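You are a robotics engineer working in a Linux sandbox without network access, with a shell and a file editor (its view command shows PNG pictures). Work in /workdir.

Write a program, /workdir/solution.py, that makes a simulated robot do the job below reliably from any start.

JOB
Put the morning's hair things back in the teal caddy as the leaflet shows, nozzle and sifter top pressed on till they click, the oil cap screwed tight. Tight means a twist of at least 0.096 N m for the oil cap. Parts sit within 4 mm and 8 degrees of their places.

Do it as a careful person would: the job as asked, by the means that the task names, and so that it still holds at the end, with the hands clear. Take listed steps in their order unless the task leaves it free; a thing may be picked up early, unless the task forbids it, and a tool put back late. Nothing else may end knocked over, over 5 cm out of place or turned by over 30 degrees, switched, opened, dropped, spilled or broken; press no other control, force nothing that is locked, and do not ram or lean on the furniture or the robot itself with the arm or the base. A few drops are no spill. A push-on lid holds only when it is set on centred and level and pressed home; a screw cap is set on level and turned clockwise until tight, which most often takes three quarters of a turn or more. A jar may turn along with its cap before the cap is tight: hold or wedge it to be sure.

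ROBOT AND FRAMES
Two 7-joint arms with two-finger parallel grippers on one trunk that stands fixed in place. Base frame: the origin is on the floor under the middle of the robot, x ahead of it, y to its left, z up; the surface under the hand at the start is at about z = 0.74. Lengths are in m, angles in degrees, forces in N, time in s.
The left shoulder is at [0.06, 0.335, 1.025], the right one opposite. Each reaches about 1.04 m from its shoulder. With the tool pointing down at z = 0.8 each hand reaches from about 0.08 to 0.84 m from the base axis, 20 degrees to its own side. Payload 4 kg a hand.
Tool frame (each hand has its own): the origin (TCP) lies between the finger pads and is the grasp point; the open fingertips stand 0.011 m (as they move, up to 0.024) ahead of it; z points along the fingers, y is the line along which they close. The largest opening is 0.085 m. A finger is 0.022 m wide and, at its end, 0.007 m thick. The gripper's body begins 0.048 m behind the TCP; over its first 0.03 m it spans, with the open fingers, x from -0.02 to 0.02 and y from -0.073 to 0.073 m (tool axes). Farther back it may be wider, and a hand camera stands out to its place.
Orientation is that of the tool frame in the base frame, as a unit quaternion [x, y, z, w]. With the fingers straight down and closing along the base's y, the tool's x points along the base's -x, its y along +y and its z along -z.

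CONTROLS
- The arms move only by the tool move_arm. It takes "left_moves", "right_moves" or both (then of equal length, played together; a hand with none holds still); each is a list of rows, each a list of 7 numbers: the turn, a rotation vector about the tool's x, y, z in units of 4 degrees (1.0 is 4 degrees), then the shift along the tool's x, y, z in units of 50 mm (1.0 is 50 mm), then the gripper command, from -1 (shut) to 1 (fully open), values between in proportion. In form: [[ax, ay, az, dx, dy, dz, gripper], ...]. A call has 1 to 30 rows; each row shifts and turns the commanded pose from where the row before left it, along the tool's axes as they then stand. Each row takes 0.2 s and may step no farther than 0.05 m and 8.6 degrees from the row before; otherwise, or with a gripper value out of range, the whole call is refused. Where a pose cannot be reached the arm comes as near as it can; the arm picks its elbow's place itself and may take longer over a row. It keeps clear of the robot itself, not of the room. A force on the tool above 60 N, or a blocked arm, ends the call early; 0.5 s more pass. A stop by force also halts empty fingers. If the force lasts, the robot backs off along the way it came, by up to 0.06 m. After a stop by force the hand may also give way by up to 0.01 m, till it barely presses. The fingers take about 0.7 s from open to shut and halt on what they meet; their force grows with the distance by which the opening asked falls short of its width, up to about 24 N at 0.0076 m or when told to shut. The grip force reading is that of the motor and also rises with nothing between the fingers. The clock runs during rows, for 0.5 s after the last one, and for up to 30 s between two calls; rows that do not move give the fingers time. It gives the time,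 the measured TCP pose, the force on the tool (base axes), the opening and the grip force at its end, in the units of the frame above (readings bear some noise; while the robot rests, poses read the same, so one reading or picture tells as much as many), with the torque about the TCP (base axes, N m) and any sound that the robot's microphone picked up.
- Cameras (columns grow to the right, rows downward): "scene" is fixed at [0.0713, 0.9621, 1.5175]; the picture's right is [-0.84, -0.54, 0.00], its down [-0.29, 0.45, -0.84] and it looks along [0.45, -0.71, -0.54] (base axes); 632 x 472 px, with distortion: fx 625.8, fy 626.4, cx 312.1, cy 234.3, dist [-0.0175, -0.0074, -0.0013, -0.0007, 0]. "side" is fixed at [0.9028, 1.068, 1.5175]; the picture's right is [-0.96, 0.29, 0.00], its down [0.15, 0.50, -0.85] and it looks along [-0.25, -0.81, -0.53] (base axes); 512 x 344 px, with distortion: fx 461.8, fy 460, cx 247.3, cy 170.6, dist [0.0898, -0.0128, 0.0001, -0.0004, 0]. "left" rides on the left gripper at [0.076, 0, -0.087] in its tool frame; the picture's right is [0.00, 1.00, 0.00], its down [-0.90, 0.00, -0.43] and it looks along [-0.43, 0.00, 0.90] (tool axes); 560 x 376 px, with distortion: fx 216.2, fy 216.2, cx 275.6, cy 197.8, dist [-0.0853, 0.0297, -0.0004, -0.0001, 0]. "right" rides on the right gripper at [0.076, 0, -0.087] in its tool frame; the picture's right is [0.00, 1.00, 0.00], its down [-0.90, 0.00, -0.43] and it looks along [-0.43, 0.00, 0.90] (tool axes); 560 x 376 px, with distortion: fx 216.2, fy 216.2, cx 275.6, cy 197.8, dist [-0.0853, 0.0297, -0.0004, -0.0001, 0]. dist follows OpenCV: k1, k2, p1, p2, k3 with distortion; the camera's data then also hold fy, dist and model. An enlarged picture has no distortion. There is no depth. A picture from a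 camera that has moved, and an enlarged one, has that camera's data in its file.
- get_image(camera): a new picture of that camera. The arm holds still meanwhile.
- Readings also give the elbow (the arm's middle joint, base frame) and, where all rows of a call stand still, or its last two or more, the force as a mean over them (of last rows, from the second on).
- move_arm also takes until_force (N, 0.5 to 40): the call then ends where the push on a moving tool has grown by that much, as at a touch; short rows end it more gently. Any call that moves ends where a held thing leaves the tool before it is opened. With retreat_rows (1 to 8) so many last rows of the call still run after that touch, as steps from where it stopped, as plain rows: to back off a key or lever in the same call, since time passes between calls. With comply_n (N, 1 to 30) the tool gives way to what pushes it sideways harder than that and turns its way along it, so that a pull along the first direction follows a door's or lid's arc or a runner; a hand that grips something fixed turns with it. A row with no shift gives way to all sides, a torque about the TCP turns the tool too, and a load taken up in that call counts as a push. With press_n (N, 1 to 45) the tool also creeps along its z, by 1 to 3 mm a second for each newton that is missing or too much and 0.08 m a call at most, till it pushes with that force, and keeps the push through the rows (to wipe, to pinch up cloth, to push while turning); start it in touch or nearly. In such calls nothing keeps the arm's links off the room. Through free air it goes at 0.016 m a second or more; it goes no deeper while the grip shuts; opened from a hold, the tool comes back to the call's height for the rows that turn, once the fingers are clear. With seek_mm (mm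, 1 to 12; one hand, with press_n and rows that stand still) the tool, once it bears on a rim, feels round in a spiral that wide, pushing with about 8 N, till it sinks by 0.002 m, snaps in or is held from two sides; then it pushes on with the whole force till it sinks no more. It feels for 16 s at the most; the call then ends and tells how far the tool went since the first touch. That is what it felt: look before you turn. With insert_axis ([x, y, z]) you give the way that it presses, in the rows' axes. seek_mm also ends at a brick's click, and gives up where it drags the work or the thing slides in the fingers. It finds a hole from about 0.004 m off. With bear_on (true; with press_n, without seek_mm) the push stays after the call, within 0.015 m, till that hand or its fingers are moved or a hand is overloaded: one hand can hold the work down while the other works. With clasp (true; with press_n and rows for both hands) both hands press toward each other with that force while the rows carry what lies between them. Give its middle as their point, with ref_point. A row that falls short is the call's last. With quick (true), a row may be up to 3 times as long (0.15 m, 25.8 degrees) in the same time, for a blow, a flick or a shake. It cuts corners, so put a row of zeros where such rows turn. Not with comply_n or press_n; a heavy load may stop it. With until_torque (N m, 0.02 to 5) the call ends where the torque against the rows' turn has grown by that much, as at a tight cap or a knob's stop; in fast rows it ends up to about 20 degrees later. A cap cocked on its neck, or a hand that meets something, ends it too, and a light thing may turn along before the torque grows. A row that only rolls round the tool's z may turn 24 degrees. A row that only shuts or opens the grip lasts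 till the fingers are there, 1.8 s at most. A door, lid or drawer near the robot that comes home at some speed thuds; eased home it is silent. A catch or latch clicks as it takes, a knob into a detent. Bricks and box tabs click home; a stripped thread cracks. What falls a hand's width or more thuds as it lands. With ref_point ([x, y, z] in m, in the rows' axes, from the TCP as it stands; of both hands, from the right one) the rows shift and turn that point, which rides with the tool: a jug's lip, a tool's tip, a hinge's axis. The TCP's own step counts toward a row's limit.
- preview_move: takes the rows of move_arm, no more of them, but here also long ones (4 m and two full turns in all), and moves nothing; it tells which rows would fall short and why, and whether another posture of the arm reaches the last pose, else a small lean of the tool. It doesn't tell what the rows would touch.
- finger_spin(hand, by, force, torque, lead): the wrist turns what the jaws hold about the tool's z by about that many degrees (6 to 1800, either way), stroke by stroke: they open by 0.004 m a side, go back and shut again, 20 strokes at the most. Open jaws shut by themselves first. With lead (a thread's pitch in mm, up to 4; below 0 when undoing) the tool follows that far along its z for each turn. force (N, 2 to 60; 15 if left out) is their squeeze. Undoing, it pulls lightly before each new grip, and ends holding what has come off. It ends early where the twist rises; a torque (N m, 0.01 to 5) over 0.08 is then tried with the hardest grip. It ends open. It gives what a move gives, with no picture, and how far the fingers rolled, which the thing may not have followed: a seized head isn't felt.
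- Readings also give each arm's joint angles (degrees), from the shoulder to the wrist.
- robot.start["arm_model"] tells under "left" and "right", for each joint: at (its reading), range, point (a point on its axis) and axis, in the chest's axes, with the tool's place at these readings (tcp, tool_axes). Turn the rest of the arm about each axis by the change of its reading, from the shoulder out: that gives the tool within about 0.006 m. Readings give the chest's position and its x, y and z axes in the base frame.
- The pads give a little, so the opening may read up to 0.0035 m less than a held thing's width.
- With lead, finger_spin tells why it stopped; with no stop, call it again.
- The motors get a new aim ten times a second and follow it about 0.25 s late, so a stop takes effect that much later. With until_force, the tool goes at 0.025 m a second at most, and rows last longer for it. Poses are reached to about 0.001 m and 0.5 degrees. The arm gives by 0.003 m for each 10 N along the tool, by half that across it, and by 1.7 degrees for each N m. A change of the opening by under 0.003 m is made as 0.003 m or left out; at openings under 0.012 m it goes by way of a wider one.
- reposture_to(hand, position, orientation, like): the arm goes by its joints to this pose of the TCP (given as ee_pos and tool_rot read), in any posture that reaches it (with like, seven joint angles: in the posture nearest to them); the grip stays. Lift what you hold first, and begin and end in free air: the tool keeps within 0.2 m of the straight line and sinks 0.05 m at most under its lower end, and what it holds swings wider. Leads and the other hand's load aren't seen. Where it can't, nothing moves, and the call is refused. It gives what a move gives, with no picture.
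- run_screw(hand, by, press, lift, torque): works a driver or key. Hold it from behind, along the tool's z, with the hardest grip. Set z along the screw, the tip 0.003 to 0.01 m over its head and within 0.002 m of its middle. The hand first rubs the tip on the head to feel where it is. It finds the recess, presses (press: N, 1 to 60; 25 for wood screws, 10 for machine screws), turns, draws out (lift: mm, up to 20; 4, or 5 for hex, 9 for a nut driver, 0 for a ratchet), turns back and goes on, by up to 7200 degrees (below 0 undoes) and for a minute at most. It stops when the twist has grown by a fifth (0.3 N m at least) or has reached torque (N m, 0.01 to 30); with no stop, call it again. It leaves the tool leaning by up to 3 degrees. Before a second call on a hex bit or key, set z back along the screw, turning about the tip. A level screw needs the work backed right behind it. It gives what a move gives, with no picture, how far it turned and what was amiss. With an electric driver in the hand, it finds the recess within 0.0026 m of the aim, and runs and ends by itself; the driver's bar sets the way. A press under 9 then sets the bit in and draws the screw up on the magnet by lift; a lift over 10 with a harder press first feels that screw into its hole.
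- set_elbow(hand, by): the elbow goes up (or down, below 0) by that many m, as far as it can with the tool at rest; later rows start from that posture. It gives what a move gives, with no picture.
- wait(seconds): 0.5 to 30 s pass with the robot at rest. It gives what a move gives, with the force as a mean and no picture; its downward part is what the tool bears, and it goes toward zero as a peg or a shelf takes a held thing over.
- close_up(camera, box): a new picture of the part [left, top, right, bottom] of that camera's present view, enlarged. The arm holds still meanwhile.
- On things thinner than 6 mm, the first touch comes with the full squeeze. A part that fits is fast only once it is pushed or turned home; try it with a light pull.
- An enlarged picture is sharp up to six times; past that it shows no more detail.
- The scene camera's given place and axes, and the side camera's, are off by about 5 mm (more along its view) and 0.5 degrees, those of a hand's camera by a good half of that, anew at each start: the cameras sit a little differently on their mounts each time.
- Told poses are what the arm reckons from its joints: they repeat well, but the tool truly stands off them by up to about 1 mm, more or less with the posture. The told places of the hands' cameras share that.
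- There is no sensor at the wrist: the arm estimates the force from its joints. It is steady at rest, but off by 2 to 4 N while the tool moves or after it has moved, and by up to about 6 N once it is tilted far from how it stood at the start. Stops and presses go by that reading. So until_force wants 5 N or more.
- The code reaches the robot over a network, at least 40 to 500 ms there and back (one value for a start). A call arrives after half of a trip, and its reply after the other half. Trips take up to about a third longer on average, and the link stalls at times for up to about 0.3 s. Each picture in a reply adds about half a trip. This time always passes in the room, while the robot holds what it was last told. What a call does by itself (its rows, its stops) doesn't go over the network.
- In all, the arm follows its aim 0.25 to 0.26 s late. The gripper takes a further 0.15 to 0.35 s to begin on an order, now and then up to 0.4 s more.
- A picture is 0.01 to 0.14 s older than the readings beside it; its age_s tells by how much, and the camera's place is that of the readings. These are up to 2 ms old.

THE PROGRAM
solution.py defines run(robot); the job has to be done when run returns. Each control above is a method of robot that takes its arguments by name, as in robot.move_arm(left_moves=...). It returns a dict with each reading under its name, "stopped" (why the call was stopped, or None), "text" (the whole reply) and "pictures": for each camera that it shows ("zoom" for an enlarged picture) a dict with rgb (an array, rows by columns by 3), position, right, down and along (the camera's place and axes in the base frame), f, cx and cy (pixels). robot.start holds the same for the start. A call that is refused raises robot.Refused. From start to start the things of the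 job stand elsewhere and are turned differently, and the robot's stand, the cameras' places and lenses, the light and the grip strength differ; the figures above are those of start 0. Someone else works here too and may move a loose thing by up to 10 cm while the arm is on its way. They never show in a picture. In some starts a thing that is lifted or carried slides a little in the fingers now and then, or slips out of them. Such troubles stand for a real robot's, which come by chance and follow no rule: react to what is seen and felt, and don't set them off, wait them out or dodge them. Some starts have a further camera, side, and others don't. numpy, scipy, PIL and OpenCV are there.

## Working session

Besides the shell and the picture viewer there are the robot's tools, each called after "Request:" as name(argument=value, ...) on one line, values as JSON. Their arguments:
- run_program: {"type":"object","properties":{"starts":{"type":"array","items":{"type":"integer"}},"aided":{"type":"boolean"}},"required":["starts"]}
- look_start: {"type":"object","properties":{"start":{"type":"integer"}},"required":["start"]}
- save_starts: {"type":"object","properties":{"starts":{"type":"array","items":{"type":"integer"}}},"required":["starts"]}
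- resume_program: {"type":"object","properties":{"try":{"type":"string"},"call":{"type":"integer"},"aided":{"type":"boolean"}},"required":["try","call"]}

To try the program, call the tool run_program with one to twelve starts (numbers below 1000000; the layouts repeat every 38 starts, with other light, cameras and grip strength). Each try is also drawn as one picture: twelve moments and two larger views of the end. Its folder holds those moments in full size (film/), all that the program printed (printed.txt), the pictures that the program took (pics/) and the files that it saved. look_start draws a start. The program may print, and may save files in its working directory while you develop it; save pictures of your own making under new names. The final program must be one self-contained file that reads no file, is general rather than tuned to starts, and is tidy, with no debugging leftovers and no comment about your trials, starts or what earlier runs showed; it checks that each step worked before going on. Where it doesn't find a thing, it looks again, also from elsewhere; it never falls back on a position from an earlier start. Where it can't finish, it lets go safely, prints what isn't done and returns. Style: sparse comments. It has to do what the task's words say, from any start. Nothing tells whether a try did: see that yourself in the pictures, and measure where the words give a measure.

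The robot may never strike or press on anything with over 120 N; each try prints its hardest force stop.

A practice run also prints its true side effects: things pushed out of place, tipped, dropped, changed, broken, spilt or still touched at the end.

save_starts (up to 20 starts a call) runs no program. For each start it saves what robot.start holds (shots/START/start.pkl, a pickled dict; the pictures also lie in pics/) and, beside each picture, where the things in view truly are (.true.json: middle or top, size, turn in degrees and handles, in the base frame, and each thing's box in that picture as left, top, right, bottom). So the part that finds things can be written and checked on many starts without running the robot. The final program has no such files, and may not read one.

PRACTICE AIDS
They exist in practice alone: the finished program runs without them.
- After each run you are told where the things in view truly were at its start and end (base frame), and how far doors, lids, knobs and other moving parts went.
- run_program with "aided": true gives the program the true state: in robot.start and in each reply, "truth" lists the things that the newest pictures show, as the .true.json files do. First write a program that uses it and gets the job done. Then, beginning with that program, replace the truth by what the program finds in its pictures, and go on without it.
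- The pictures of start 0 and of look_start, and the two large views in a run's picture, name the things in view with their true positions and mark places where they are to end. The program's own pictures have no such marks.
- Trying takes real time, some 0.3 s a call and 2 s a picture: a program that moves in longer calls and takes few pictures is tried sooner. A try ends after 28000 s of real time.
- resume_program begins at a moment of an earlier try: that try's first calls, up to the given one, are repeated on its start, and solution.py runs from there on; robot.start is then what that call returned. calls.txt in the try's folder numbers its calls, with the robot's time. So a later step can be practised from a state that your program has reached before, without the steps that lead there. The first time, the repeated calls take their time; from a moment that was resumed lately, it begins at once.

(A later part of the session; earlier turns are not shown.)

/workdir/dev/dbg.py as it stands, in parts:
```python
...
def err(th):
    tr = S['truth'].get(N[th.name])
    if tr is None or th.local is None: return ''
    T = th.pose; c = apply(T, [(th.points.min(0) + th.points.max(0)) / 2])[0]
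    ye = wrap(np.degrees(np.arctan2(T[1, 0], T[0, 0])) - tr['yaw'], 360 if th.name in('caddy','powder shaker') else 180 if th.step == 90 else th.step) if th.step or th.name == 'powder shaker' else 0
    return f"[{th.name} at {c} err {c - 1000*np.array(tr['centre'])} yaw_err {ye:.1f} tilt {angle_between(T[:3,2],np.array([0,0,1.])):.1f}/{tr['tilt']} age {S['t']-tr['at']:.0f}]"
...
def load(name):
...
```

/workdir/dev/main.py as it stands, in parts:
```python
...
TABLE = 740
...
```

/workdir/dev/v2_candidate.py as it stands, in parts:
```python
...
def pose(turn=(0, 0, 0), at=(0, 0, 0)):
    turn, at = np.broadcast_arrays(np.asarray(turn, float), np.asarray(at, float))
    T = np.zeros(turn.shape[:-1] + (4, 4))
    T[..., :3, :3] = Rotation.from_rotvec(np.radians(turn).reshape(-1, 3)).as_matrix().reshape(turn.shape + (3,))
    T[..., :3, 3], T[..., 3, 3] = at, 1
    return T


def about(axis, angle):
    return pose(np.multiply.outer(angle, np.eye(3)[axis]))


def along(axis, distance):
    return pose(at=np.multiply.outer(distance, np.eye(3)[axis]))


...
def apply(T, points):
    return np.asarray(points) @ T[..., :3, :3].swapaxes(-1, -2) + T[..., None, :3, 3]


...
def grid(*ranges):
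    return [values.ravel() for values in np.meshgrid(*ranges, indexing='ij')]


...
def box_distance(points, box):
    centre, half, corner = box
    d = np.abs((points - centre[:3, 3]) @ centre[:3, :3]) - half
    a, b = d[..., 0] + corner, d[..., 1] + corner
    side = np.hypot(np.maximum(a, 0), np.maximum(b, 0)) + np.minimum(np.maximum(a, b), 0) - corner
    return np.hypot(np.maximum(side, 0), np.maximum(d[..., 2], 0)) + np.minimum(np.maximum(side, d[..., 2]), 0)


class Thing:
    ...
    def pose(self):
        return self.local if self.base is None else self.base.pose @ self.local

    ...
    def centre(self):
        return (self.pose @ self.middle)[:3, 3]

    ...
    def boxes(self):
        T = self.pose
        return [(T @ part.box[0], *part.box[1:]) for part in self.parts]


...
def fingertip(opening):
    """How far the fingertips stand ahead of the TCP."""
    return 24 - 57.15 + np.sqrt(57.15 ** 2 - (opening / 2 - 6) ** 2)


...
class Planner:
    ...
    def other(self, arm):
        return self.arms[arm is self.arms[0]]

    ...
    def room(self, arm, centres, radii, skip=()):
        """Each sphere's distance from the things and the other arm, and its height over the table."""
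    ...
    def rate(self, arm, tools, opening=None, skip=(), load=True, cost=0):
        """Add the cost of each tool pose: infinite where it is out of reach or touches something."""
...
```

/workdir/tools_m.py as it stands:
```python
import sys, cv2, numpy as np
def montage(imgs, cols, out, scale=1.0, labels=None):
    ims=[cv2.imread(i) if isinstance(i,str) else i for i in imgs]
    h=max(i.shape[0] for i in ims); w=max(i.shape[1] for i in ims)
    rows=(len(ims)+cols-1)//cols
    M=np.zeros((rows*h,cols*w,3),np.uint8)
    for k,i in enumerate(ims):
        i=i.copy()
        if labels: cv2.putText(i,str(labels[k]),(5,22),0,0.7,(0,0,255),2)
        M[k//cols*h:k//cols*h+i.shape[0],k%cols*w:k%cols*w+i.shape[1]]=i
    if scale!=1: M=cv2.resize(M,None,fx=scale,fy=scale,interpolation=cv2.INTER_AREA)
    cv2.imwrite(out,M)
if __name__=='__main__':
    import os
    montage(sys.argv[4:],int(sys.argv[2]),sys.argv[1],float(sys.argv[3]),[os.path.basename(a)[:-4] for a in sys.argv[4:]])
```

Request:
run_program(starts=[76,78,79,80,82,83,84,85,86,88,90,91], aided=true)

```text
start 76: the program ran to its end; ended at 738 s after 508 calls; force stops 0; side effects: none; picture: runs/028_start76/film.png
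truly, at the start (base frame, m): hair care caddy middle [0.627, 0.087, 0.774], turned 102.0 degrees; coconut oil bottle middle [0.769, 0.115, 0.794], turned 74.0 degrees; powder shaker middle [0.601, -0.155, 0.798], turned 78.0 degrees; hair band jar middle [0.74, -0.357, 0.769], turned 13.0 degrees; small hairbrush middle [0.7, -0.231, 0.752], turned -85.0 degrees; wide-tooth comb middle [0.691, 0.378, 0.759], turned -81.0 degrees; dripper nozzle middle [0.623, 0.27, 0.754], turned 124.0 degrees; oil cap middle [0.427, 0.232, 0.762], turned 159.0 degrees; sifter top middle [0.522, -0.184, 0.75], turned 13.0 degrees; wooden rest middle [0.694, 0.355, 0.748], turned -81.0 degrees; medium heated roller middle [0.638, 0.51, 0.771], turned 90.0 degrees; large heated roller middle [0.708, 0.51, 0.771], turned 90.0 degrees; heater lead middle [0.731, 0.475, 0.743]
truly, at the end (base frame, m): hair care caddy middle [0.627, 0.087, 0.774], turned 102.0 degrees; coconut oil bottle middle [0.673, 0.013, 0.808], turned 100.0 degrees; powder shaker middle [0.639, 0.174, 0.812], turned 104.0 degrees; hair band jar middle [0.66, 0.094, 0.783], turned 145.0 degrees; small hairbrush middle [0.6, 0.036, 0.839], turned 102.0 degrees; wide-tooth comb middle [0.574, 0.131, 0.841], turned 102.0 degrees; oil cap middle [0.673, 0.013, 0.867], turned 131.0 degrees; sifter top middle [0.639, 0.174, 0.869], turned 58.0 degrees
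[drop oil cap at [429. 232. 949.]]
Trouble: the oil cap slipped out of the fingers.
[drop comb at [665. 381. 960.]]
Trouble: the comb slipped out of the fingers.
Trouble: the right hand did not get where it was sent.
Everything is back in the caddy.
ERR bottle 0.4/-2, cap 0.4, shaker 0.6/2, top 0.8, jar 0.3, hairbrush 0.8/0, comb 0.7/0
sim 738 s, real 1237 s, calls 506

start 78: the program ran to its end; ended at 706 s after 496 calls; force stops 0; side effects: none; picture: runs/028_start78/film.png
truly, at the start (base frame, m): hair care caddy middle [0.623, 0.164, 0.774], turned -10.0 degrees; coconut oil bottle middle [0.646, 0.316, 0.794], turned -37.0 degrees; powder shaker middle [0.675, -0.06, 0.798], turned -133.0 degrees; hair band jar middle [0.706, 0.025, 0.769], turned 176.0 degrees; small hairbrush middle [0.461, -0.139, 0.752], turned -73.0 degrees; wide-tooth comb middle [0.624, 0.458, 0.759], turned -100.0 degrees; dripper nozzle middle [0.487, 0.419, 0.748], turned 64.0 degrees; oil cap middle [0.416, 0.293, 0.762], turned 142.0 degrees; sifter top middle [0.391, 0.158, 0.75], turned -76.0 degrees; wooden rest middle [0.62, 0.436, 0.748], turned -100.0 degrees; medium heated roller middle [0.538, 0.61, 0.771], turned 90.0 degrees; large heated roller middle [0.608, 0.61, 0.771], turned 90.0 degrees; heater lead middle [0.631, 0.575, 0.743]; small heated roller middle [0.678, 0.61, 0.771], turned 90.0 degrees; large heated roller middle [0.538, 0.68, 0.771], turned 90.0 degrees; small heated roller middle [0.608, 0.68, 0.771], turned 90.0 degrees
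truly, at the end (base frame, m): hair care caddy middle [0.623, 0.164, 0.774], turned -10.0 degrees; coconut oil bottle middle [0.537, 0.149, 0.808], turned -12.0 degrees; powder shaker middle [0.699, 0.12, 0.812], turned -9.0 degrees; hair band jar middle [0.617, 0.131, 0.783], turned 151.0 degrees; small hairbrush middle [0.585, 0.209, 0.839], turned -9.0 degrees; wide-tooth comb middle [0.684, 0.196, 0.841], turned -9.0 degrees; dripper nozzle middle [0.537, 0.149, 0.869], turned 144.0 degrees; oil cap middle [0.537, 0.149, 0.867], turned 128.0 degrees; sifter top middle [0.699, 0.12, 0.869], turned -106.0 degrees
[no side]
[drop nozzle at [538. 294. 953.]]
Trouble: the nozzle slipped out of the fingers.
[drop oil cap at [513. 196. 985.]]
Trouble: the oil cap slipped out of the fingers.
[drop sifter top at [399. 155. 896.]]
Trouble: the sifter top slipped out of the fingers.
[drop comb at [600. 472. 798.]]
Trouble: the comb slipped out of the fingers.
Everything is back in the caddy.
ERR bottle 0.3/-2, cap 0.3, shaker 0.5/1, top 0.7, jar 0.5, hairbrush 0.4/1, comb 0.5/1
sim 706 s, real 1130 s, calls 492

start 79: the program ran to its end; ended at 566 s after 347 calls; force stops 0; side effects: none; picture: runs/028_start79/film.png
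truly, at the start (base frame, m): hair care caddy middle [0.561, 0.076, 0.774], turned 103.0 degrees; coconut oil bottle middle [0.707, 0.08, 0.794], turned -159.0 degrees; powder shaker middle [0.349, 0.049, 0.798], turned -37.0 degrees; hair band jar middle [0.641, -0.122, 0.769], turned -29.0 degrees; small hairbrush middle [0.619, -0.235, 0.752], turned -81.0 degrees; wide-tooth comb middle [0.66, 0.414, 0.759], turned -110.0 degrees; dripper nozzle middle [0.468, 0.261, 0.754], turned 97.0 degrees; oil cap middle [0.59, 0.254, 0.762], turned 36.0 degrees; sifter top middle [0.436, -0.177, 0.75], turned 42.0 degrees
truly, at the end (base frame, m): hair care caddy middle [0.566, 0.078, 0.774], turned 99.0 degrees; coconut oil bottle middle [0.609, 0.002, 0.808], turned 98.0 degrees; powder shaker middle [0.583, 0.163, 0.812], turned 97.0 degrees; hair band jar middle [0.641, -0.122, 0.769], turned -29.0 degrees; small hairbrush middle [0.619, -0.235, 0.752], turned -81.0 degrees; wide-tooth comb middle [0.66, 0.414, 0.759], turned -110.0 degrees; dripper nozzle middle [0.608, 0.002, 0.871], turned 74.0 degrees; oil cap middle [0.609, 0.002, 0.867], turned 13.0 degrees; sifter top middle [0.558, 0.06, 0.776], turned 139.0 degrees
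[no side]
[drop powder shaker at [350.  48. 905.]]
Trouble: the powder shaker slipped out of the fingers.
[drop sifter top at [556.  22. 945.]]
Trouble: the sifter top slipped out of the fingers.
Trouble: neither hand can get at the sifter top.
Trouble: neither hand can get at the sifter top.
Trouble: the sifter top could not be gripped where it was.
Trouble: neither hand can get at the sifter top.
Trouble: neither hand can get at the sifter top.
Trouble: neither hand can get at the sifter top.
Trouble: neither hand can get at the sifter top.
Trouble: neither hand can get at the sifter top.
Trouble: neither hand can get at the sifter top.
Giving up: the sifter top could not be put back.
Not done: sifter top, hair band jar, hairbrush, comb.
ERR bottle 0.6/-1, cap 0.6, shaker 0.7/-2, top 141.8/t106, jar 209.9, hairbrush 288.9/-180/t90, comb 333.3/151/t90
sim 566 s, real 922 s, calls 345

start 80: the program ran to its end; ended at 791 s after 508 calls; force stops 0; side effects: none; picture: runs/028_start80/film.png
truly, at the start (base frame, m): hair care caddy middle [0.673, 0.02, 0.774], turned -90.0 degrees; coconut oil bottle middle [0.531, 0.024, 0.794], turned -150.0 degrees; powder shaker middle [0.778, 0.025, 0.798], turned -93.0 degrees; hair band jar middle [0.697, -0.318, 0.769], turned 72.0 degrees; small hairbrush middle [0.664, -0.205, 0.752], turned -71.0 degrees; wide-tooth comb middle [0.632, 0.308, 0.759], turned -113.0 degrees; dripper nozzle middle [0.649, 0.243, 0.76], turned -165.0 degrees; oil cap middle [0.784, 0.118, 0.762], turned 32.0 degrees; sifter top middle [0.535, -0.07, 0.75], turned -79.0 degrees; wooden rest middle [0.623, 0.288, 0.748], turned -113.0 degrees; medium heated roller middle [0.638, 0.51, 0.771], turned 90.0 degrees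; large heated roller middle [0.708, 0.51, 0.771], turned 90.0 degrees; heater lead middle [0.731, 0.475, 0.743]; large heated roller middle [0.638, 0.58, 0.771], turned 90.0 degrees
truly, at the end (base frame, m): hair care caddy middle [0.673, 0.02, 0.774], turned -90.0 degrees; coconut oil bottle middle [0.643, 0.102, 0.808], turned -92.0 degrees; powder shaker middle [0.644, -0.062, 0.812], turned -91.0 degrees; hair band jar middle [0.638, 0.021, 0.783], turned 116.0 degrees; small hairbrush middle [0.711, 0.065, 0.839], turned -90.0 degrees; wide-tooth comb middle [0.714, -0.036, 0.841], turned -90.0 degrees; oil cap middle [0.643, 0.102, 0.867], turned 38.0 degrees; sifter top middle [0.644, -0.062, 0.869], turned -16.0 degrees
[drop oil cap at [724. 105. 984.]]
Trouble: the oil cap slipped out of the fingers.
[drop sifter top at [615. -62. 947.]]
Trouble: the sifter top slipped out of the fingers.
[drop hairbrush at [ 629. -215.  992.]]
Trouble: the hairbrush slipped out of the fingers.
Everything is back in the caddy.
ERR bottle 0.0/-2, cap 0.0, shaker 1.0/-1, top 1.1, jar 1.4, hairbrush 0.6/0, comb 2.2/0/t2
sim 790 s, real 1256 s, calls 505

start 82: the program ran to its end; ended at 886 s after 511 calls; force stops 0; side effects: none; picture: runs/028_start82/film.png
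truly, at the start (base frame, m): hair care caddy middle [0.661, 0.04, 0.774], turned -10.0 degrees; coconut oil bottle middle [0.697, 0.339, 0.794], turned 126.0 degrees; powder shaker middle [0.497, -0.164, 0.798], turned -34.0 degrees; hair band jar middle [0.471, 0.129, 0.769], turned 79.0 degrees; small hairbrush middle [0.645, -0.16, 0.752], turned -98.0 degrees; wide-tooth comb middle [0.548, 0.395, 0.759], turned -83.0 degrees; dripper nozzle middle [0.622, 0.276, 0.754], turned -48.0 degrees; oil cap middle [0.597, 0.206, 0.762], turned 53.0 degrees; sifter top middle [0.69, -0.249, 0.75], turned -96.0 degrees; wooden rest middle [0.551, 0.373, 0.748], turned -83.0 degrees
truly, at the end (base frame, m): hair care caddy middle [0.661, 0.04, 0.774], turned -10.0 degrees; coconut oil bottle middle [0.575, 0.025, 0.808], turned 168.0 degrees; powder shaker middle [0.737, -0.005, 0.812], turned -10.0 degrees; hair band jar middle [0.656, 0.007, 0.783], turned 134.0 degrees; small hairbrush middle [0.625, 0.084, 0.839], turned -8.0 degrees; wide-tooth comb middle [0.723, 0.071, 0.841], turned -10.0 degrees; dripper nozzle middle [0.575, 0.025, 0.869], turned -115.0 degrees; oil cap middle [0.575, 0.025, 0.867], turned 40.0 degrees; sifter top middle [0.737, -0.005, 0.869], turned -136.0 degrees
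[no side]
[drop nozzle at [622. 276. 948.]]
Trouble: the nozzle slipped out of the fingers.
Trouble: there is no clear way for the right hand.
[drop powder shaker at [668. -58. 909.]]
Trouble: the powder shaker slipped out of the fingers.
Trouble: the hair band jar is not where it was thought to be.
Everything is back in the caddy.
ERR bottle 0.3/-2, cap 0.3, shaker 1.3/0, top 1.4, jar 1.0, hairbrush 1.9/2, comb 1.8/0
sim 886 s, real 1341 s, calls 509

start 83: the program ran to its end; ended at 581 s after 367 calls; force stops 0; side effects: none; picture: runs/028_start83/film.png
truly, at the start (base frame, m): hair care caddy middle [0.611, -0.098, 0.774], turned -97.0 degrees; coconut oil bottle middle [0.59, 0.102, 0.794], turned 179.0 degrees; powder shaker middle [0.469, -0.28, 0.798], turned -7.0 degrees; hair band jar middle [0.498, 0.09, 0.769], turned -27.0 degrees; small hairbrush middle [0.644, -0.284, 0.752], turned -91.0 degrees; wide-tooth comb middle [0.525, 0.272, 0.759], turned -97.0 degrees; dripper nozzle middle [0.74, 0.181, 0.754], turned -132.0 degrees; oil cap middle [0.489, -0.143, 0.762], turned -101.0 degrees; sifter top middle [0.747, -0.078, 0.75], turned 88.0 degrees; wooden rest middle [0.522, 0.249, 0.748], turned -97.0 degrees; medium heated roller middle [0.588, 0.41, 0.771], turned 90.0 degrees; large heated roller middle [0.658, 0.41, 0.771], turned 90.0 degrees; heater lead middle [0.681, 0.375, 0.743]; small heated roller middle [0.728, 0.41, 0.771], turned 90.0 degrees; large heated roller middle [0.588, 0.48, 0.771], turned 90.0 degrees; small heated roller middle [0.658, 0.48, 0.771], turned 90.0 degrees
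truly, at the end (base frame, m): hair care caddy middle [0.612, -0.098, 0.774], turned -97.0 degrees; coconut oil bottle middle [0.592, -0.012, 0.808], turned 80.0 degrees; powder shaker middle [0.572, -0.174, 0.812], turned -97.0 degrees; hair band jar middle [0.578, -0.093, 0.783], turned -139.0 degrees; small hairbrush middle [0.654, -0.057, 0.839], turned -98.0 degrees; wide-tooth comb middle [0.646, -0.158, 0.841], turned -97.0 degrees; dripper nozzle middle [0.592, -0.012, 0.869], turned -156.0 degrees; oil cap middle [0.592, -0.012, 0.867], turned -80.0 degrees; sifter top middle [0.572, -0.174, 0.869], turned 66.0 degrees
[no side]
Everything is back in the caddy.
ERR bottle 1.0/-3, cap 1.0, shaker 1.7/0, top 1.8, jar 0.9, hairbrush 1.1/-1, comb 1.7/0
sim 581 s, real 938 s, calls 367

start 84: the program ran to its end; ended at 822 s after 427 calls; force stops 0; side effects: none; picture: runs/028_start84/film.png
truly, at the start (base frame, m): hair care caddy middle [0.671, -0.028, 0.774], turned -90.0 degrees; coconut oil bottle middle [0.719, 0.204, 0.794], turned -134.0 degrees; powder shaker middle [0.711, -0.19, 0.798], turned -180.0 degrees; hair band jar middle [0.481, 0.084, 0.769], turned 178.0 degrees; small hairbrush middle [0.623, -0.295, 0.752], turned -99.0 degrees; wide-tooth comb middle [0.579, 0.255, 0.759], turned -114.0 degrees; dripper nozzle middle [0.589, 0.398, 0.754], turned -89.0 degrees; oil cap middle [0.539, 0.003, 0.762], turned -88.0 degrees; sifter top middle [0.51, -0.059, 0.75], turned 144.0 degrees; wooden rest middle [0.569, 0.235, 0.748], turned -114.0 degrees
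truly, at the end (base frame, m): 
[no side]
Trouble: the nozzle is not where it was thought to be.
[drop powder shaker at [ 680. -147.  929.]]
Trouble: the powder shaker slipped out of the fingers.
Trouble: the powder shaker is not where it was thought to be.
Trouble: the powder shaker is not where it was thought to be.
Trouble: the powder shaker is not where it was thought to be.
Trouble: the powder shaker is not where it was thought to be.
Trouble: the powder shaker is not where it was thought to be.
Trouble: the powder shaker is not where it was thought to be.
Trouble: the powder shaker is not where it was thought to be.
Trouble: the powder shaker is not where it was thought to be.
Trouble: the powder shaker is not where it was thought to be.
Giving up: the powder shaker could not be put back.
Not done: powder shaker, sifter top, hair band jar, hairbrush, comb.
ERR bottle 1.4/-2, cap 1.4, shaker 211.7/152/t180, top 184.5, jar 192.6, hairbrush 352.5/-6/t90, comb 371.8/-24/t90
sim 821 s, real 1281 s, calls 426

start 85: the program ran to its end; ended at 569 s after 416 calls; force stops 0; side effects: none; picture: runs/028_start85/film.png
truly, at the start (base frame, m): hair care caddy middle [0.659, 0.014, 0.774], turned -21.0 degrees; coconut oil bottle middle [0.5, 0.267, 0.794], turned -82.0 degrees; powder shaker middle [0.588, -0.403, 0.798], turned 58.0 degrees; hair band jar middle [0.4, -0.119, 0.769], turned -135.0 degrees; small hairbrush middle [0.627, -0.255, 0.752], turned -113.0 degrees; wide-tooth comb middle [0.63, 0.343, 0.759], turned -91.0 degrees; dripper nozzle middle [0.767, 0.247, 0.754], turned 169.0 degrees; oil cap middle [0.486, 0.089, 0.762], turned -21.0 degrees; sifter top middle [0.633, -0.14, 0.75], turned -92.0 degrees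; wooden rest middle [0.629, 0.32, 0.748], turned -91.0 degrees
truly, at the end (base frame, m): hair care caddy middle [0.658, 0.015, 0.774], turned -21.0 degrees; coconut oil bottle middle [0.571, 0.017, 0.808], turned 157.0 degrees; powder shaker middle [0.724, -0.043, 0.812], turned -21.0 degrees; hair band jar middle [0.535, -0.261, 0.767], turned 126.0 degrees; small hairbrush middle [0.627, -0.254, 0.752], turned -114.0 degrees; wide-tooth comb middle [0.63, 0.343, 0.759], turned -91.0 degrees; oil cap middle [0.571, 0.017, 0.867], turned -14.0 degrees; sifter top middle [0.724, -0.043, 0.869], turned 9.0 degrees
[drop hair band jar at [561. -43. 970.]]
Trouble: the hair band jar slipped out of the fingers.
Trouble: the fingers did not close on the hair band jar.
Trouble: the fingers did not close on the hair band jar.
Trouble: the fingers did not close on the hair band jar.
Trouble: the fingers did not close on the hair band jar.
Trouble: the fingers did not close on the hair band jar.
Trouble: the fingers did not close on the hair band jar.
Trouble: the fingers did not close on the hair band jar.
Trouble: the fingers did not close on the hair band jar.
Trouble: the fingers did not close on the hair band jar.
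Giving up: the hair band jar could not be put back.
Not done: hair band jar, hairbrush, comb.
ERR bottle 0.7/-2, cap 0.7, shaker 0.6/0, top 0.8, jar 268.7/t89, hairbrush 331.7/-93/t90, comb 332.3/-70/t90
sim 569 s, real 957 s, calls 415

start 86: the program ran to its end; ended at 253 s after 156 calls; force stops 0; side effects: none; picture: runs/028_start86/film.png
truly, at the start (base frame, m): hair care caddy middle [0.598, 0.023, 0.774], turned -29.0 degrees; coconut oil bottle middle [0.386, 0.073, 0.794], turned 10.0 degrees; powder shaker middle [0.683, -0.136, 0.798], turned 98.0 degrees; hair band jar middle [0.386, -0.047, 0.769], turned 69.0 degrees; small hairbrush middle [0.521, -0.259, 0.752], turned -112.0 degrees; wide-tooth comb middle [0.529, 0.364, 0.759], turned -95.0 degrees; dripper nozzle middle [0.527, 0.246, 0.754], turned 157.0 degrees; oil cap middle [0.641, 0.236, 0.762], turned -7.0 degrees; sifter top middle [0.505, -0.151, 0.75], turned 150.0 degrees; wooden rest middle [0.527, 0.341, 0.748], turned -95.0 degrees; caddy leaflet middle [0.874, 0.03, 0.873], turned -88.0 degrees
truly, at the end (base frame, m): hair care caddy middle [0.598, 0.023, 0.774], turned -29.0 degrees; coconut oil bottle middle [0.512, 0.037, 0.808], turned -28.0 degrees; powder shaker middle [0.683, -0.136, 0.798], turned 98.0 degrees; hair band jar middle [0.386, -0.047, 0.769], turned 69.0 degrees; small hairbrush middle [0.521, -0.259, 0.752], turned -112.0 degrees; wide-tooth comb middle [0.529, 0.364, 0.759], turned -95.0 degrees; dripper nozzle middle [0.65, 0.259, 0.748], turned -81.0 degrees; oil cap middle [0.641, 0.236, 0.762], turned -7.0 degrees; sifter top middle [0.505, -0.151, 0.75], turned 150.0 degrees; wooden rest middle [0.527, 0.341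, 0.748], turned -95.0 degrees
[no side]
[drop nozzle at [510.  36. 948.]]
Trouble: the nozzle slipped out of the fingers.
Trouble: neither hand can get at the nozzle.
Trouble: neither hand can get at the nozzle.
Trouble: neither hand can get at the nozzle.
Trouble: neither hand can get at the nozzle.
Trouble: neither hand can get at the nozzle.
Trouble: neither hand can get at the nozzle.
Trouble: neither hand can get at the nozzle.
Trouble: neither hand can get at the nozzle.
Trouble: neither hand can get at the nozzle.
Giving up: the nozzle could not be put back.
Not done: nozzle, oil cap, powder shaker, sifter top, hair band jar, hairbrush, comb.
ERR bottle 0.6/1, cap 259.9, shaker 98.1/127, top 220.2, jar 200.1, hairbrush 352.0/-83/t90, comb 366.8/-66/t90
sim 253 s, real 445 s, calls 155

start 88: the program ran to its end; ended at 683 s after 485 calls; force stops 0; side effects: none; picture: runs/028_start88/film.png
truly, at the start (base frame, m): hair care caddy middle [0.496, 0.036, 0.774], turned 130.0 degrees; coconut oil bottle middle [0.663, 0.072, 0.794], turned 1.0 degrees; powder shaker middle [0.733, 0.125, 0.798], turned 19.0 degrees; hair band jar middle [0.714, -0.148, 0.769], turned 81.0 degrees; small hairbrush middle [0.733, -0.257, 0.752], turned -77.0 degrees; wide-tooth comb middle [0.708, 0.344, 0.759], turned -94.0 degrees; dripper nozzle middle [0.575, 0.289, 0.754], turned 162.0 degrees; oil cap middle [0.569, 0.232, 0.762], turned 179.0 degrees; sifter top middle [0.569, -0.213, 0.75], turned -40.0 degrees; wooden rest middle [0.705, 0.321, 0.748], turned -94.0 degrees; medium heated roller middle [0.588, 0.51, 0.771], turned 90.0 degrees; large heated roller middle [0.658, 0.51, 0.771], turned 90.0 degrees; heater lead middle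 [0.681, 0.475, 0.743]
truly, at the end (base frame, m): hair care caddy middle [0.51, -0.032, 0.774], turned 128.0 degrees; coconut oil bottle middle [0.584, -0.078, 0.808], turned -53.0 degrees; powder shaker middle [0.484, 0.051, 0.812], turned 126.0 degrees; hair band jar middle [0.537, -0.012, 0.783], turned 104.0 degrees; small hairbrush middle [0.508, -0.09, 0.839], turned 128.0 degrees; wide-tooth comb middle [0.443, -0.015, 0.841], turned 129.0 degrees; oil cap middle [0.584, -0.078, 0.867], turned 156.0 degrees; sifter top middle [0.484, 0.051, 0.869], turned -19.0 degrees
[drop oil bottle at [601.  12. 911.]]
Trouble: the oil bottle slipped out of the fingers.
Trouble: there is no clear way for the left hand.
Trouble: there is no clear way for the left hand.
[drop comb at [ 529.   15. 1110.]]
Trouble: the comb slipped out of the fingers.
Everything is back in the caddy.
ERR bottle 0.2/-1, cap 0.2, shaker 0.8/-2, top 1.0, jar 1.0, hairbrush 0.5/0, comb 0.7/1
sim 683 s, real 1160 s, calls 483

start 90: the program ran to its end; ended at 521 s after 356 calls; force stops 0; side effects: none; picture: runs/028_start90/film.png
truly, at the start (base frame, m): hair care caddy middle [0.583, 0.029, 0.774], turned -92.0 degrees; coconut oil bottle middle [0.702, -0.004, 0.794], turned 134.0 degrees; powder shaker middle [0.565, -0.338, 0.798], turned -93.0 degrees; hair band jar middle [0.435, -0.129, 0.769], turned -7.0 degrees; small hairbrush middle [0.552, -0.252, 0.752], turned -91.0 degrees; wide-tooth comb middle [0.566, 0.266, 0.759], turned -81.0 degrees; dripper nozzle middle [0.69, 0.082, 0.754], turned -3.0 degrees; oil cap middle [0.359, 0.157, 0.762], turned -30.0 degrees; sifter top middle [0.439, 0.03, 0.75], turned 17.0 degrees; wooden rest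 middle [0.569, 0.243, 0.748], turned -81.0 degrees; medium heated roller middle [0.538, 0.51, 0.771], turned 90.0 degrees; heater lead middle [0.631, 0.475, 0.743]; large heated roller middle [0.608, 0.51, 0.771], turned 90.0 degrees; small heated roller middle [0.678, 0.51, 0.771], turned 90.0 degrees; caddy leaflet middle [0.859, 0.011, 0.873], turned -89.0 degrees; large heated roller middle [0.538, 0.58, 0.771], turned 90.0 degrees
truly, at the end (base frame, m): hair care caddy middle [0.584, 0.029, 0.774], turned -92.0 degrees; coconut oil bottle middle [0.557, 0.113, 0.808], turned 86.0 degrees; powder shaker middle [0.551, -0.051, 0.812], turned -94.0 degrees; hair band jar middle [0.55, 0.031, 0.783], turned 155.0 degrees; small hairbrush middle [0.623, 0.073, 0.839], turned -95.0 degrees; wide-tooth comb middle [0.624, -0.027, 0.841], turned -91.0 degrees; dripper nozzle middle [0.557, 0.112, 0.87], turned -22.0 degrees; oil cap middle [0.557, 0.113, 0.867], turned -50.0 degrees; sifter top middle [0.551, -0.051, 0.869], turned 13.0 degrees
[no side]
Everything is back in the caddy.
ERR bottle 1.0/-2, cap 1.0, shaker 0.9/-2, top 1.0, jar 0.8, hairbrush 0.3/-3, comb 0.6/1
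sim 521 s, real 873 s, calls 356

start 91: the program ran to its end; ended at 950 s after 588 calls; force stops 0; side effects: none; picture: runs/028_start91/film.png
truly, at the start (base frame, m): hair care caddy middle [0.559, 0.012, 0.774], turned 6.0 degrees; coconut oil bottle middle [0.778, 0.152, 0.794], turned 88.0 degrees; powder shaker middle [0.763, -0.352, 0.798], turned 125.0 degrees; hair band jar middle [0.806, -0.147, 0.769], turned -5.0 degrees; small hairbrush middle [0.673, -0.164, 0.752], turned -60.0 degrees; wide-tooth comb middle [0.615, 0.375, 0.759], turned -95.0 degrees; dripper nozzle middle [0.728, 0.174, 0.754], turned -85.0 degrees; oil cap middle [0.676, 0.136, 0.762], turned 15.0 degrees; sifter top middle [0.515, -0.136, 0.75], turned -93.0 degrees; wooden rest middle [0.612, 0.352, 0.748], turned -95.0 degrees; medium heated roller middle [0.638, 0.51, 0.771], turned 90.0 degrees
truly, at the end (base frame, m): hair care caddy middle [0.559, 0.012, 0.774], turned 6.0 degrees; coconut oil bottle middle [0.481, -0.027, 0.808], turned -176.0 degrees; powder shaker middle [0.644, -0.008, 0.812], turned 6.0 degrees; hair band jar middle [0.563, -0.021, 0.783], turned 16.0 degrees; small hairbrush middle [0.51, 0.044, 0.839], turned 7.0 degrees; wide-tooth comb middle [0.61, 0.06, 0.841], turned 5.0 degrees; oil cap middle [0.481, -0.027, 0.867], turned 123.0 degrees; sifter top middle [0.644, -0.008, 0.869], turned -124.0 degrees
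[drop oil bottle at [719.  82. 915.]]
Trouble: the oil bottle slipped out of the fingers.
[drop nozzle at [588.  19. 952.]]
Trouble: the nozzle slipped out of the fingers.
[drop oil cap at [678. 134. 837.]]
Trouble: the oil cap slipped out of the fingers.
[drop sifter top at [629. -29. 918.]]
Trouble: the sifter top slipped out of the fingers.
Everything is back in the caddy.
ERR bottle 0.7/-2, cap 0.7, shaker 1.3/0, top 1.4, jar 0.9, hairbrush 0.6/1, comb 1.8/-1
sim 949 s, real 1431 s, calls 584
```

```bash
cd /workdir && for p in "79 sifter top" "84 powder shaker" "85 hair band jar" "86 nozzle"; do set -- $p; s=$1; shift; f=$(grep -E "fit $*" runs/028_start$s/log.txt | tail -1 | grep -o "ov/.*jpg"); echo runs/028_start$s/$f; grep -E "= (measure|search) " runs/028_start$s/log.txt | tail -1 | cut -c1-190 >&2; done > /tmp/l; python tools_m.py tmp/a.png 2 0.8 $(cat /tmp/l); grep -B3 "did not close" runs/028_start85/log.txt | head -5 | cut -c1-200
```

```text
 396.9 c273            > move_arm right_moves=1 -> [ 578.6 -229.7  837.6] o=66.8 F=[-1.3  1.6 -0.7] Tz=0.28 q=[10 42 -1 86  0 52 24]  right joints allow a turn about the tool's z of: [240.0, -190.0]
 399.6 c274            > move_arm right_moves=6 until_force=8 -> [ 578.9 -229.8  784.3] o=66.8 F=[-0.1 -0.5  0.5] Tz=0.28 q=[10 46 -1 88  0 45 24]  right joints allow a turn about the tool's z of: [24
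 401.2 c275            > move_arm right_moves=1 -> [ 578.7 -229.6  784.9] o=0.0 F=[-1.8  0.2 -2.1] Tz=0.20 q=[11 46  0 89  1 45 24]  right joints allow a turn about the tool's z of: [240.0, -190.0]
 401.2 c275            raised Trouble the fingers did not close on the hair band jar
 401.2 c275          raised Trouble the fingers did not close on the hair band jar 558.5 c342              = measure None cpu 0.2 [sifter top at [557.7  59.4 777.4] err [-0.3 -0.6  1.4] yaw_err 0.0 tilt 103.8/106 age 0]
 799.8 c418          = search (View,View,View) cpu 5.9 [powder shaker at [461.5  -1.5 799. ] err [ 1.5 -0.5  0. ] yaw_err -62.0 tilt 0.0/180 age 217]
 554.1 c407            = measure None cpu 0.3 [hair band jar at [ 572.5 -234.8  768.6] err [37.5 26.2  1.6] yaw_err 0.0 tilt 92.9/89 age 0]
 245.0 c152              = measure None cpu 0.2 [nozzle at [649.3 259.2 749.2] err [-0.7  0.2  1.2] yaw_err 0.0 tilt 110.0/110 age 0]
```

View /workdir/tmp/a.png

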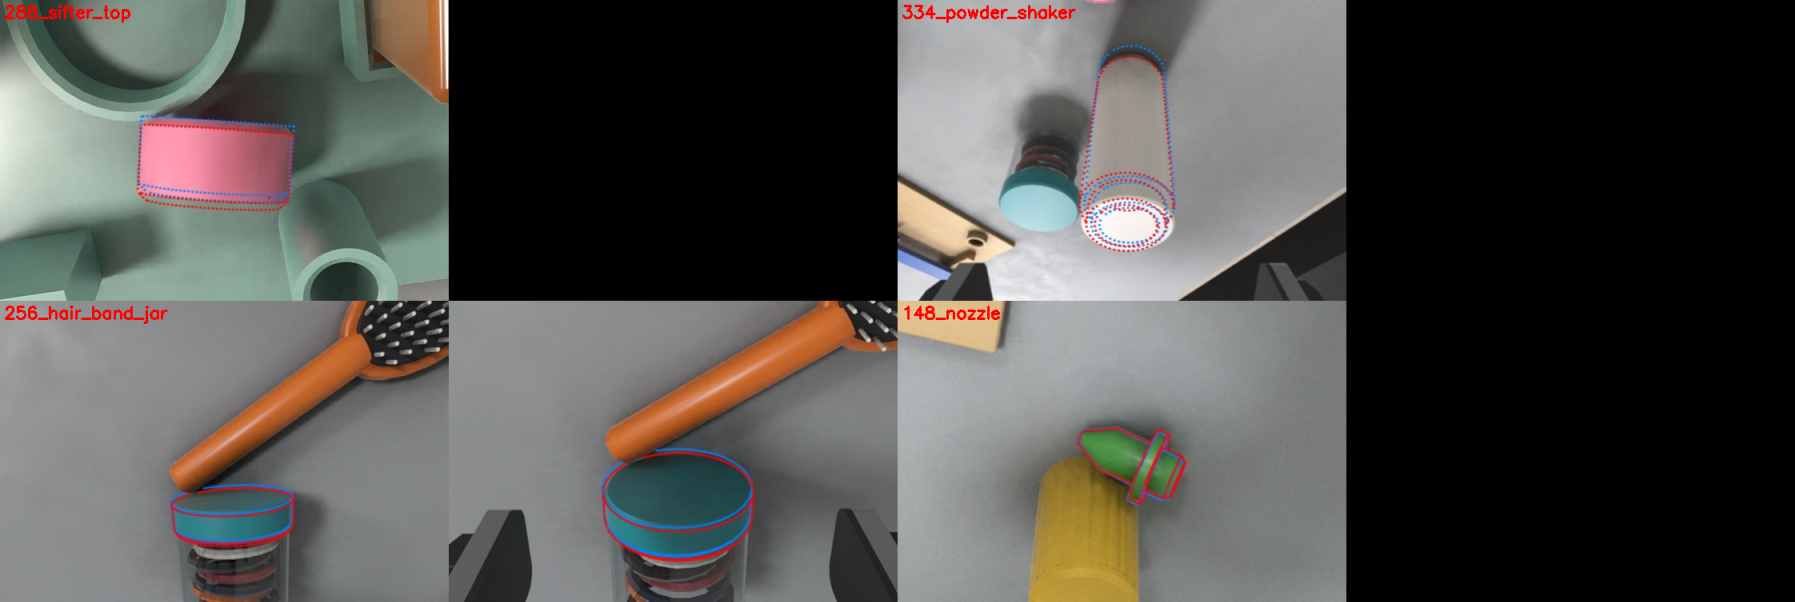

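```bash
cd /workdir && ls runs/028_start86/snap/*push* | tail -1;  ls runs/028_start79/snap/*push* | sed -n '1p;$p'; cat > /tmp/p2.py <<'EOF'
import sys; sys.path[:0]=['/workdir/dev']
from dbg import *
for f in sys.argv[1:]:
        self,a=load(f); thing=a[0]; print(err(thing), thing.pose[:3,2].round(2).tolist())
        heading, length, roll, lean = grid(range(0, 360, 15), (40, 80), range(0, 360, 90), (-20, 0, 20))
        skin, low = apply(thing.pose, thing.skin), apply(thing.pose, thing.points)[:, Z].min()
        lanes = pose(at=(*thing.centre[:2], max(low, TABLE))) @ about(Z, heading)
        pushes = [lanes @ along(X, share * length) @ inv(lanes) for share in (0, 0.1, 0.3, 0.6, 1)]
        moved = apply(np.array(pushes), skin)
        gaps = np.minimum(self.room(self.arms[0], moved, 0, [thing, self.arms[1]])[0], box_distance(moved, self.board.boxes()[0])).min(-1)
        ahead, aside, _ = apply(inv(lanes), skin).T
        starts = (lanes @ along(X, np.min(ahead * (np.abs(aside) < 14), 0) - 16) @ along(Z, 1.5 + np.abs(lean) / 5) @ about(Z, roll) @ about(Y, 180 + lean) @ along(Z, -fingertip(0)))
        costs = np.array([[self.rate(arm, push @ starts, 0, [thing, self.other(arm)]) for push in (along(Z, 100), *pushes[::2])] for arm in self.arms])
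        for h in range(0,360,15):
            m=(heading==h)&(length==40); print(h,gaps[:,m][:,0],costs[:,:,m].min((0,2)),costs[:,:,m].max(1).min())
EOF
python /tmp/p2.py $(ls runs/028_start86/snap/*push* | tail -1)
```

```text
runs/028_start86/snap/065_choose_push.pkl
runs/028_start79/snap/107_choose_push.pkl
runs/028_start79/snap/145_choose_push.pkl
[nozzle at [649.3 259.2 749.2] err [-0.7  0.2  1.2] yaw_err 0.0 tilt 110.0/110 age -245] [-0.94, 0.06, -0.34]
0 [-3.  -1.9 -1.8  5.6 19.4] [0.  6.8 inf inf] inf
15 [-3.  -1.   1.1  9.3 23.6] [ 0.  10.7  inf  inf] inf
30 [-3.  -0.2  3.7 12.8 27.3] [ 0. inf inf inf] inf
45 [-3.   0.3  6.  15.9 30.7] [ 0.   inf  inf 10.5] inf
60 [-3.   0.8  8.  18.6 33.7] [0.  inf inf 7.5] inf
75 [-3.   1.   8.9 20.7 29.8] [0.  inf inf 5.4] inf
90 [-3.   1.   9.  21.  19.9] [0.  inf inf 4.9] inf
105 [-3.   0.8  8.6 15.5 10.2] [0.  inf inf 8.4] inf
120 [-3.   0.4  7.2 10.3  2.5] [ 0.   inf  inf 10.5] inf
135 [-3.  -0.2  4.9  6.4 -2.6] [ 0.  11.5  inf  inf] inf
150 [-3.  -0.9  2.4  4.5 -2.6] [0.  6.4 inf inf] inf
165 [-3.  -1.8 -0.5  2.4  5.5] [0.  5.  8.4 inf] inf
180 [-3.  -2.8 -3.5 -3.3  7.3] [0.  4.1 6.6 inf] inf
195 [-3.  -3.8 -6.7 -9.   2. ] [0.  3.4 7.  inf] inf
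210 [ -3.   -4.8  -9.6 -12.7  -3.9] [0.  1.5 7.8 inf] inf
225 [ -3.   -5.8 -11.5 -12.   -7.4] [0.  0.8 4.  inf] inf
240 [ -3.   -6.5 -10.3 -10.4 -10.5] [0.  0.  1.5 inf] inf
255 [ -3.   -6.9  -9.2 -12.8  -7.1] [0.  0.  2.4 inf] inf
270 [ -3.   -6.9 -11.2 -13.1  -6. ] [0.  0.1 3.8 inf] inf
285 [ -3.   -6.6 -10.2 -10.7  -6.1] [0.  0.  3.3 inf] inf
300 [ -3.   -5.9  -7.9 -11.5  -2.4] [0.  0.1 3.6 inf] inf
315 [-3.  -5.  -7.  -7.5  4. ] [0.  3.7 5.7 inf] inf
330 [-3.  -3.9 -5.1 -3.  10. ] [0.  4.2 6.5 inf] inf
345 [-3.  -2.9 -4.8  1.9 14.6] [0.  inf 9.8 inf] inf
```

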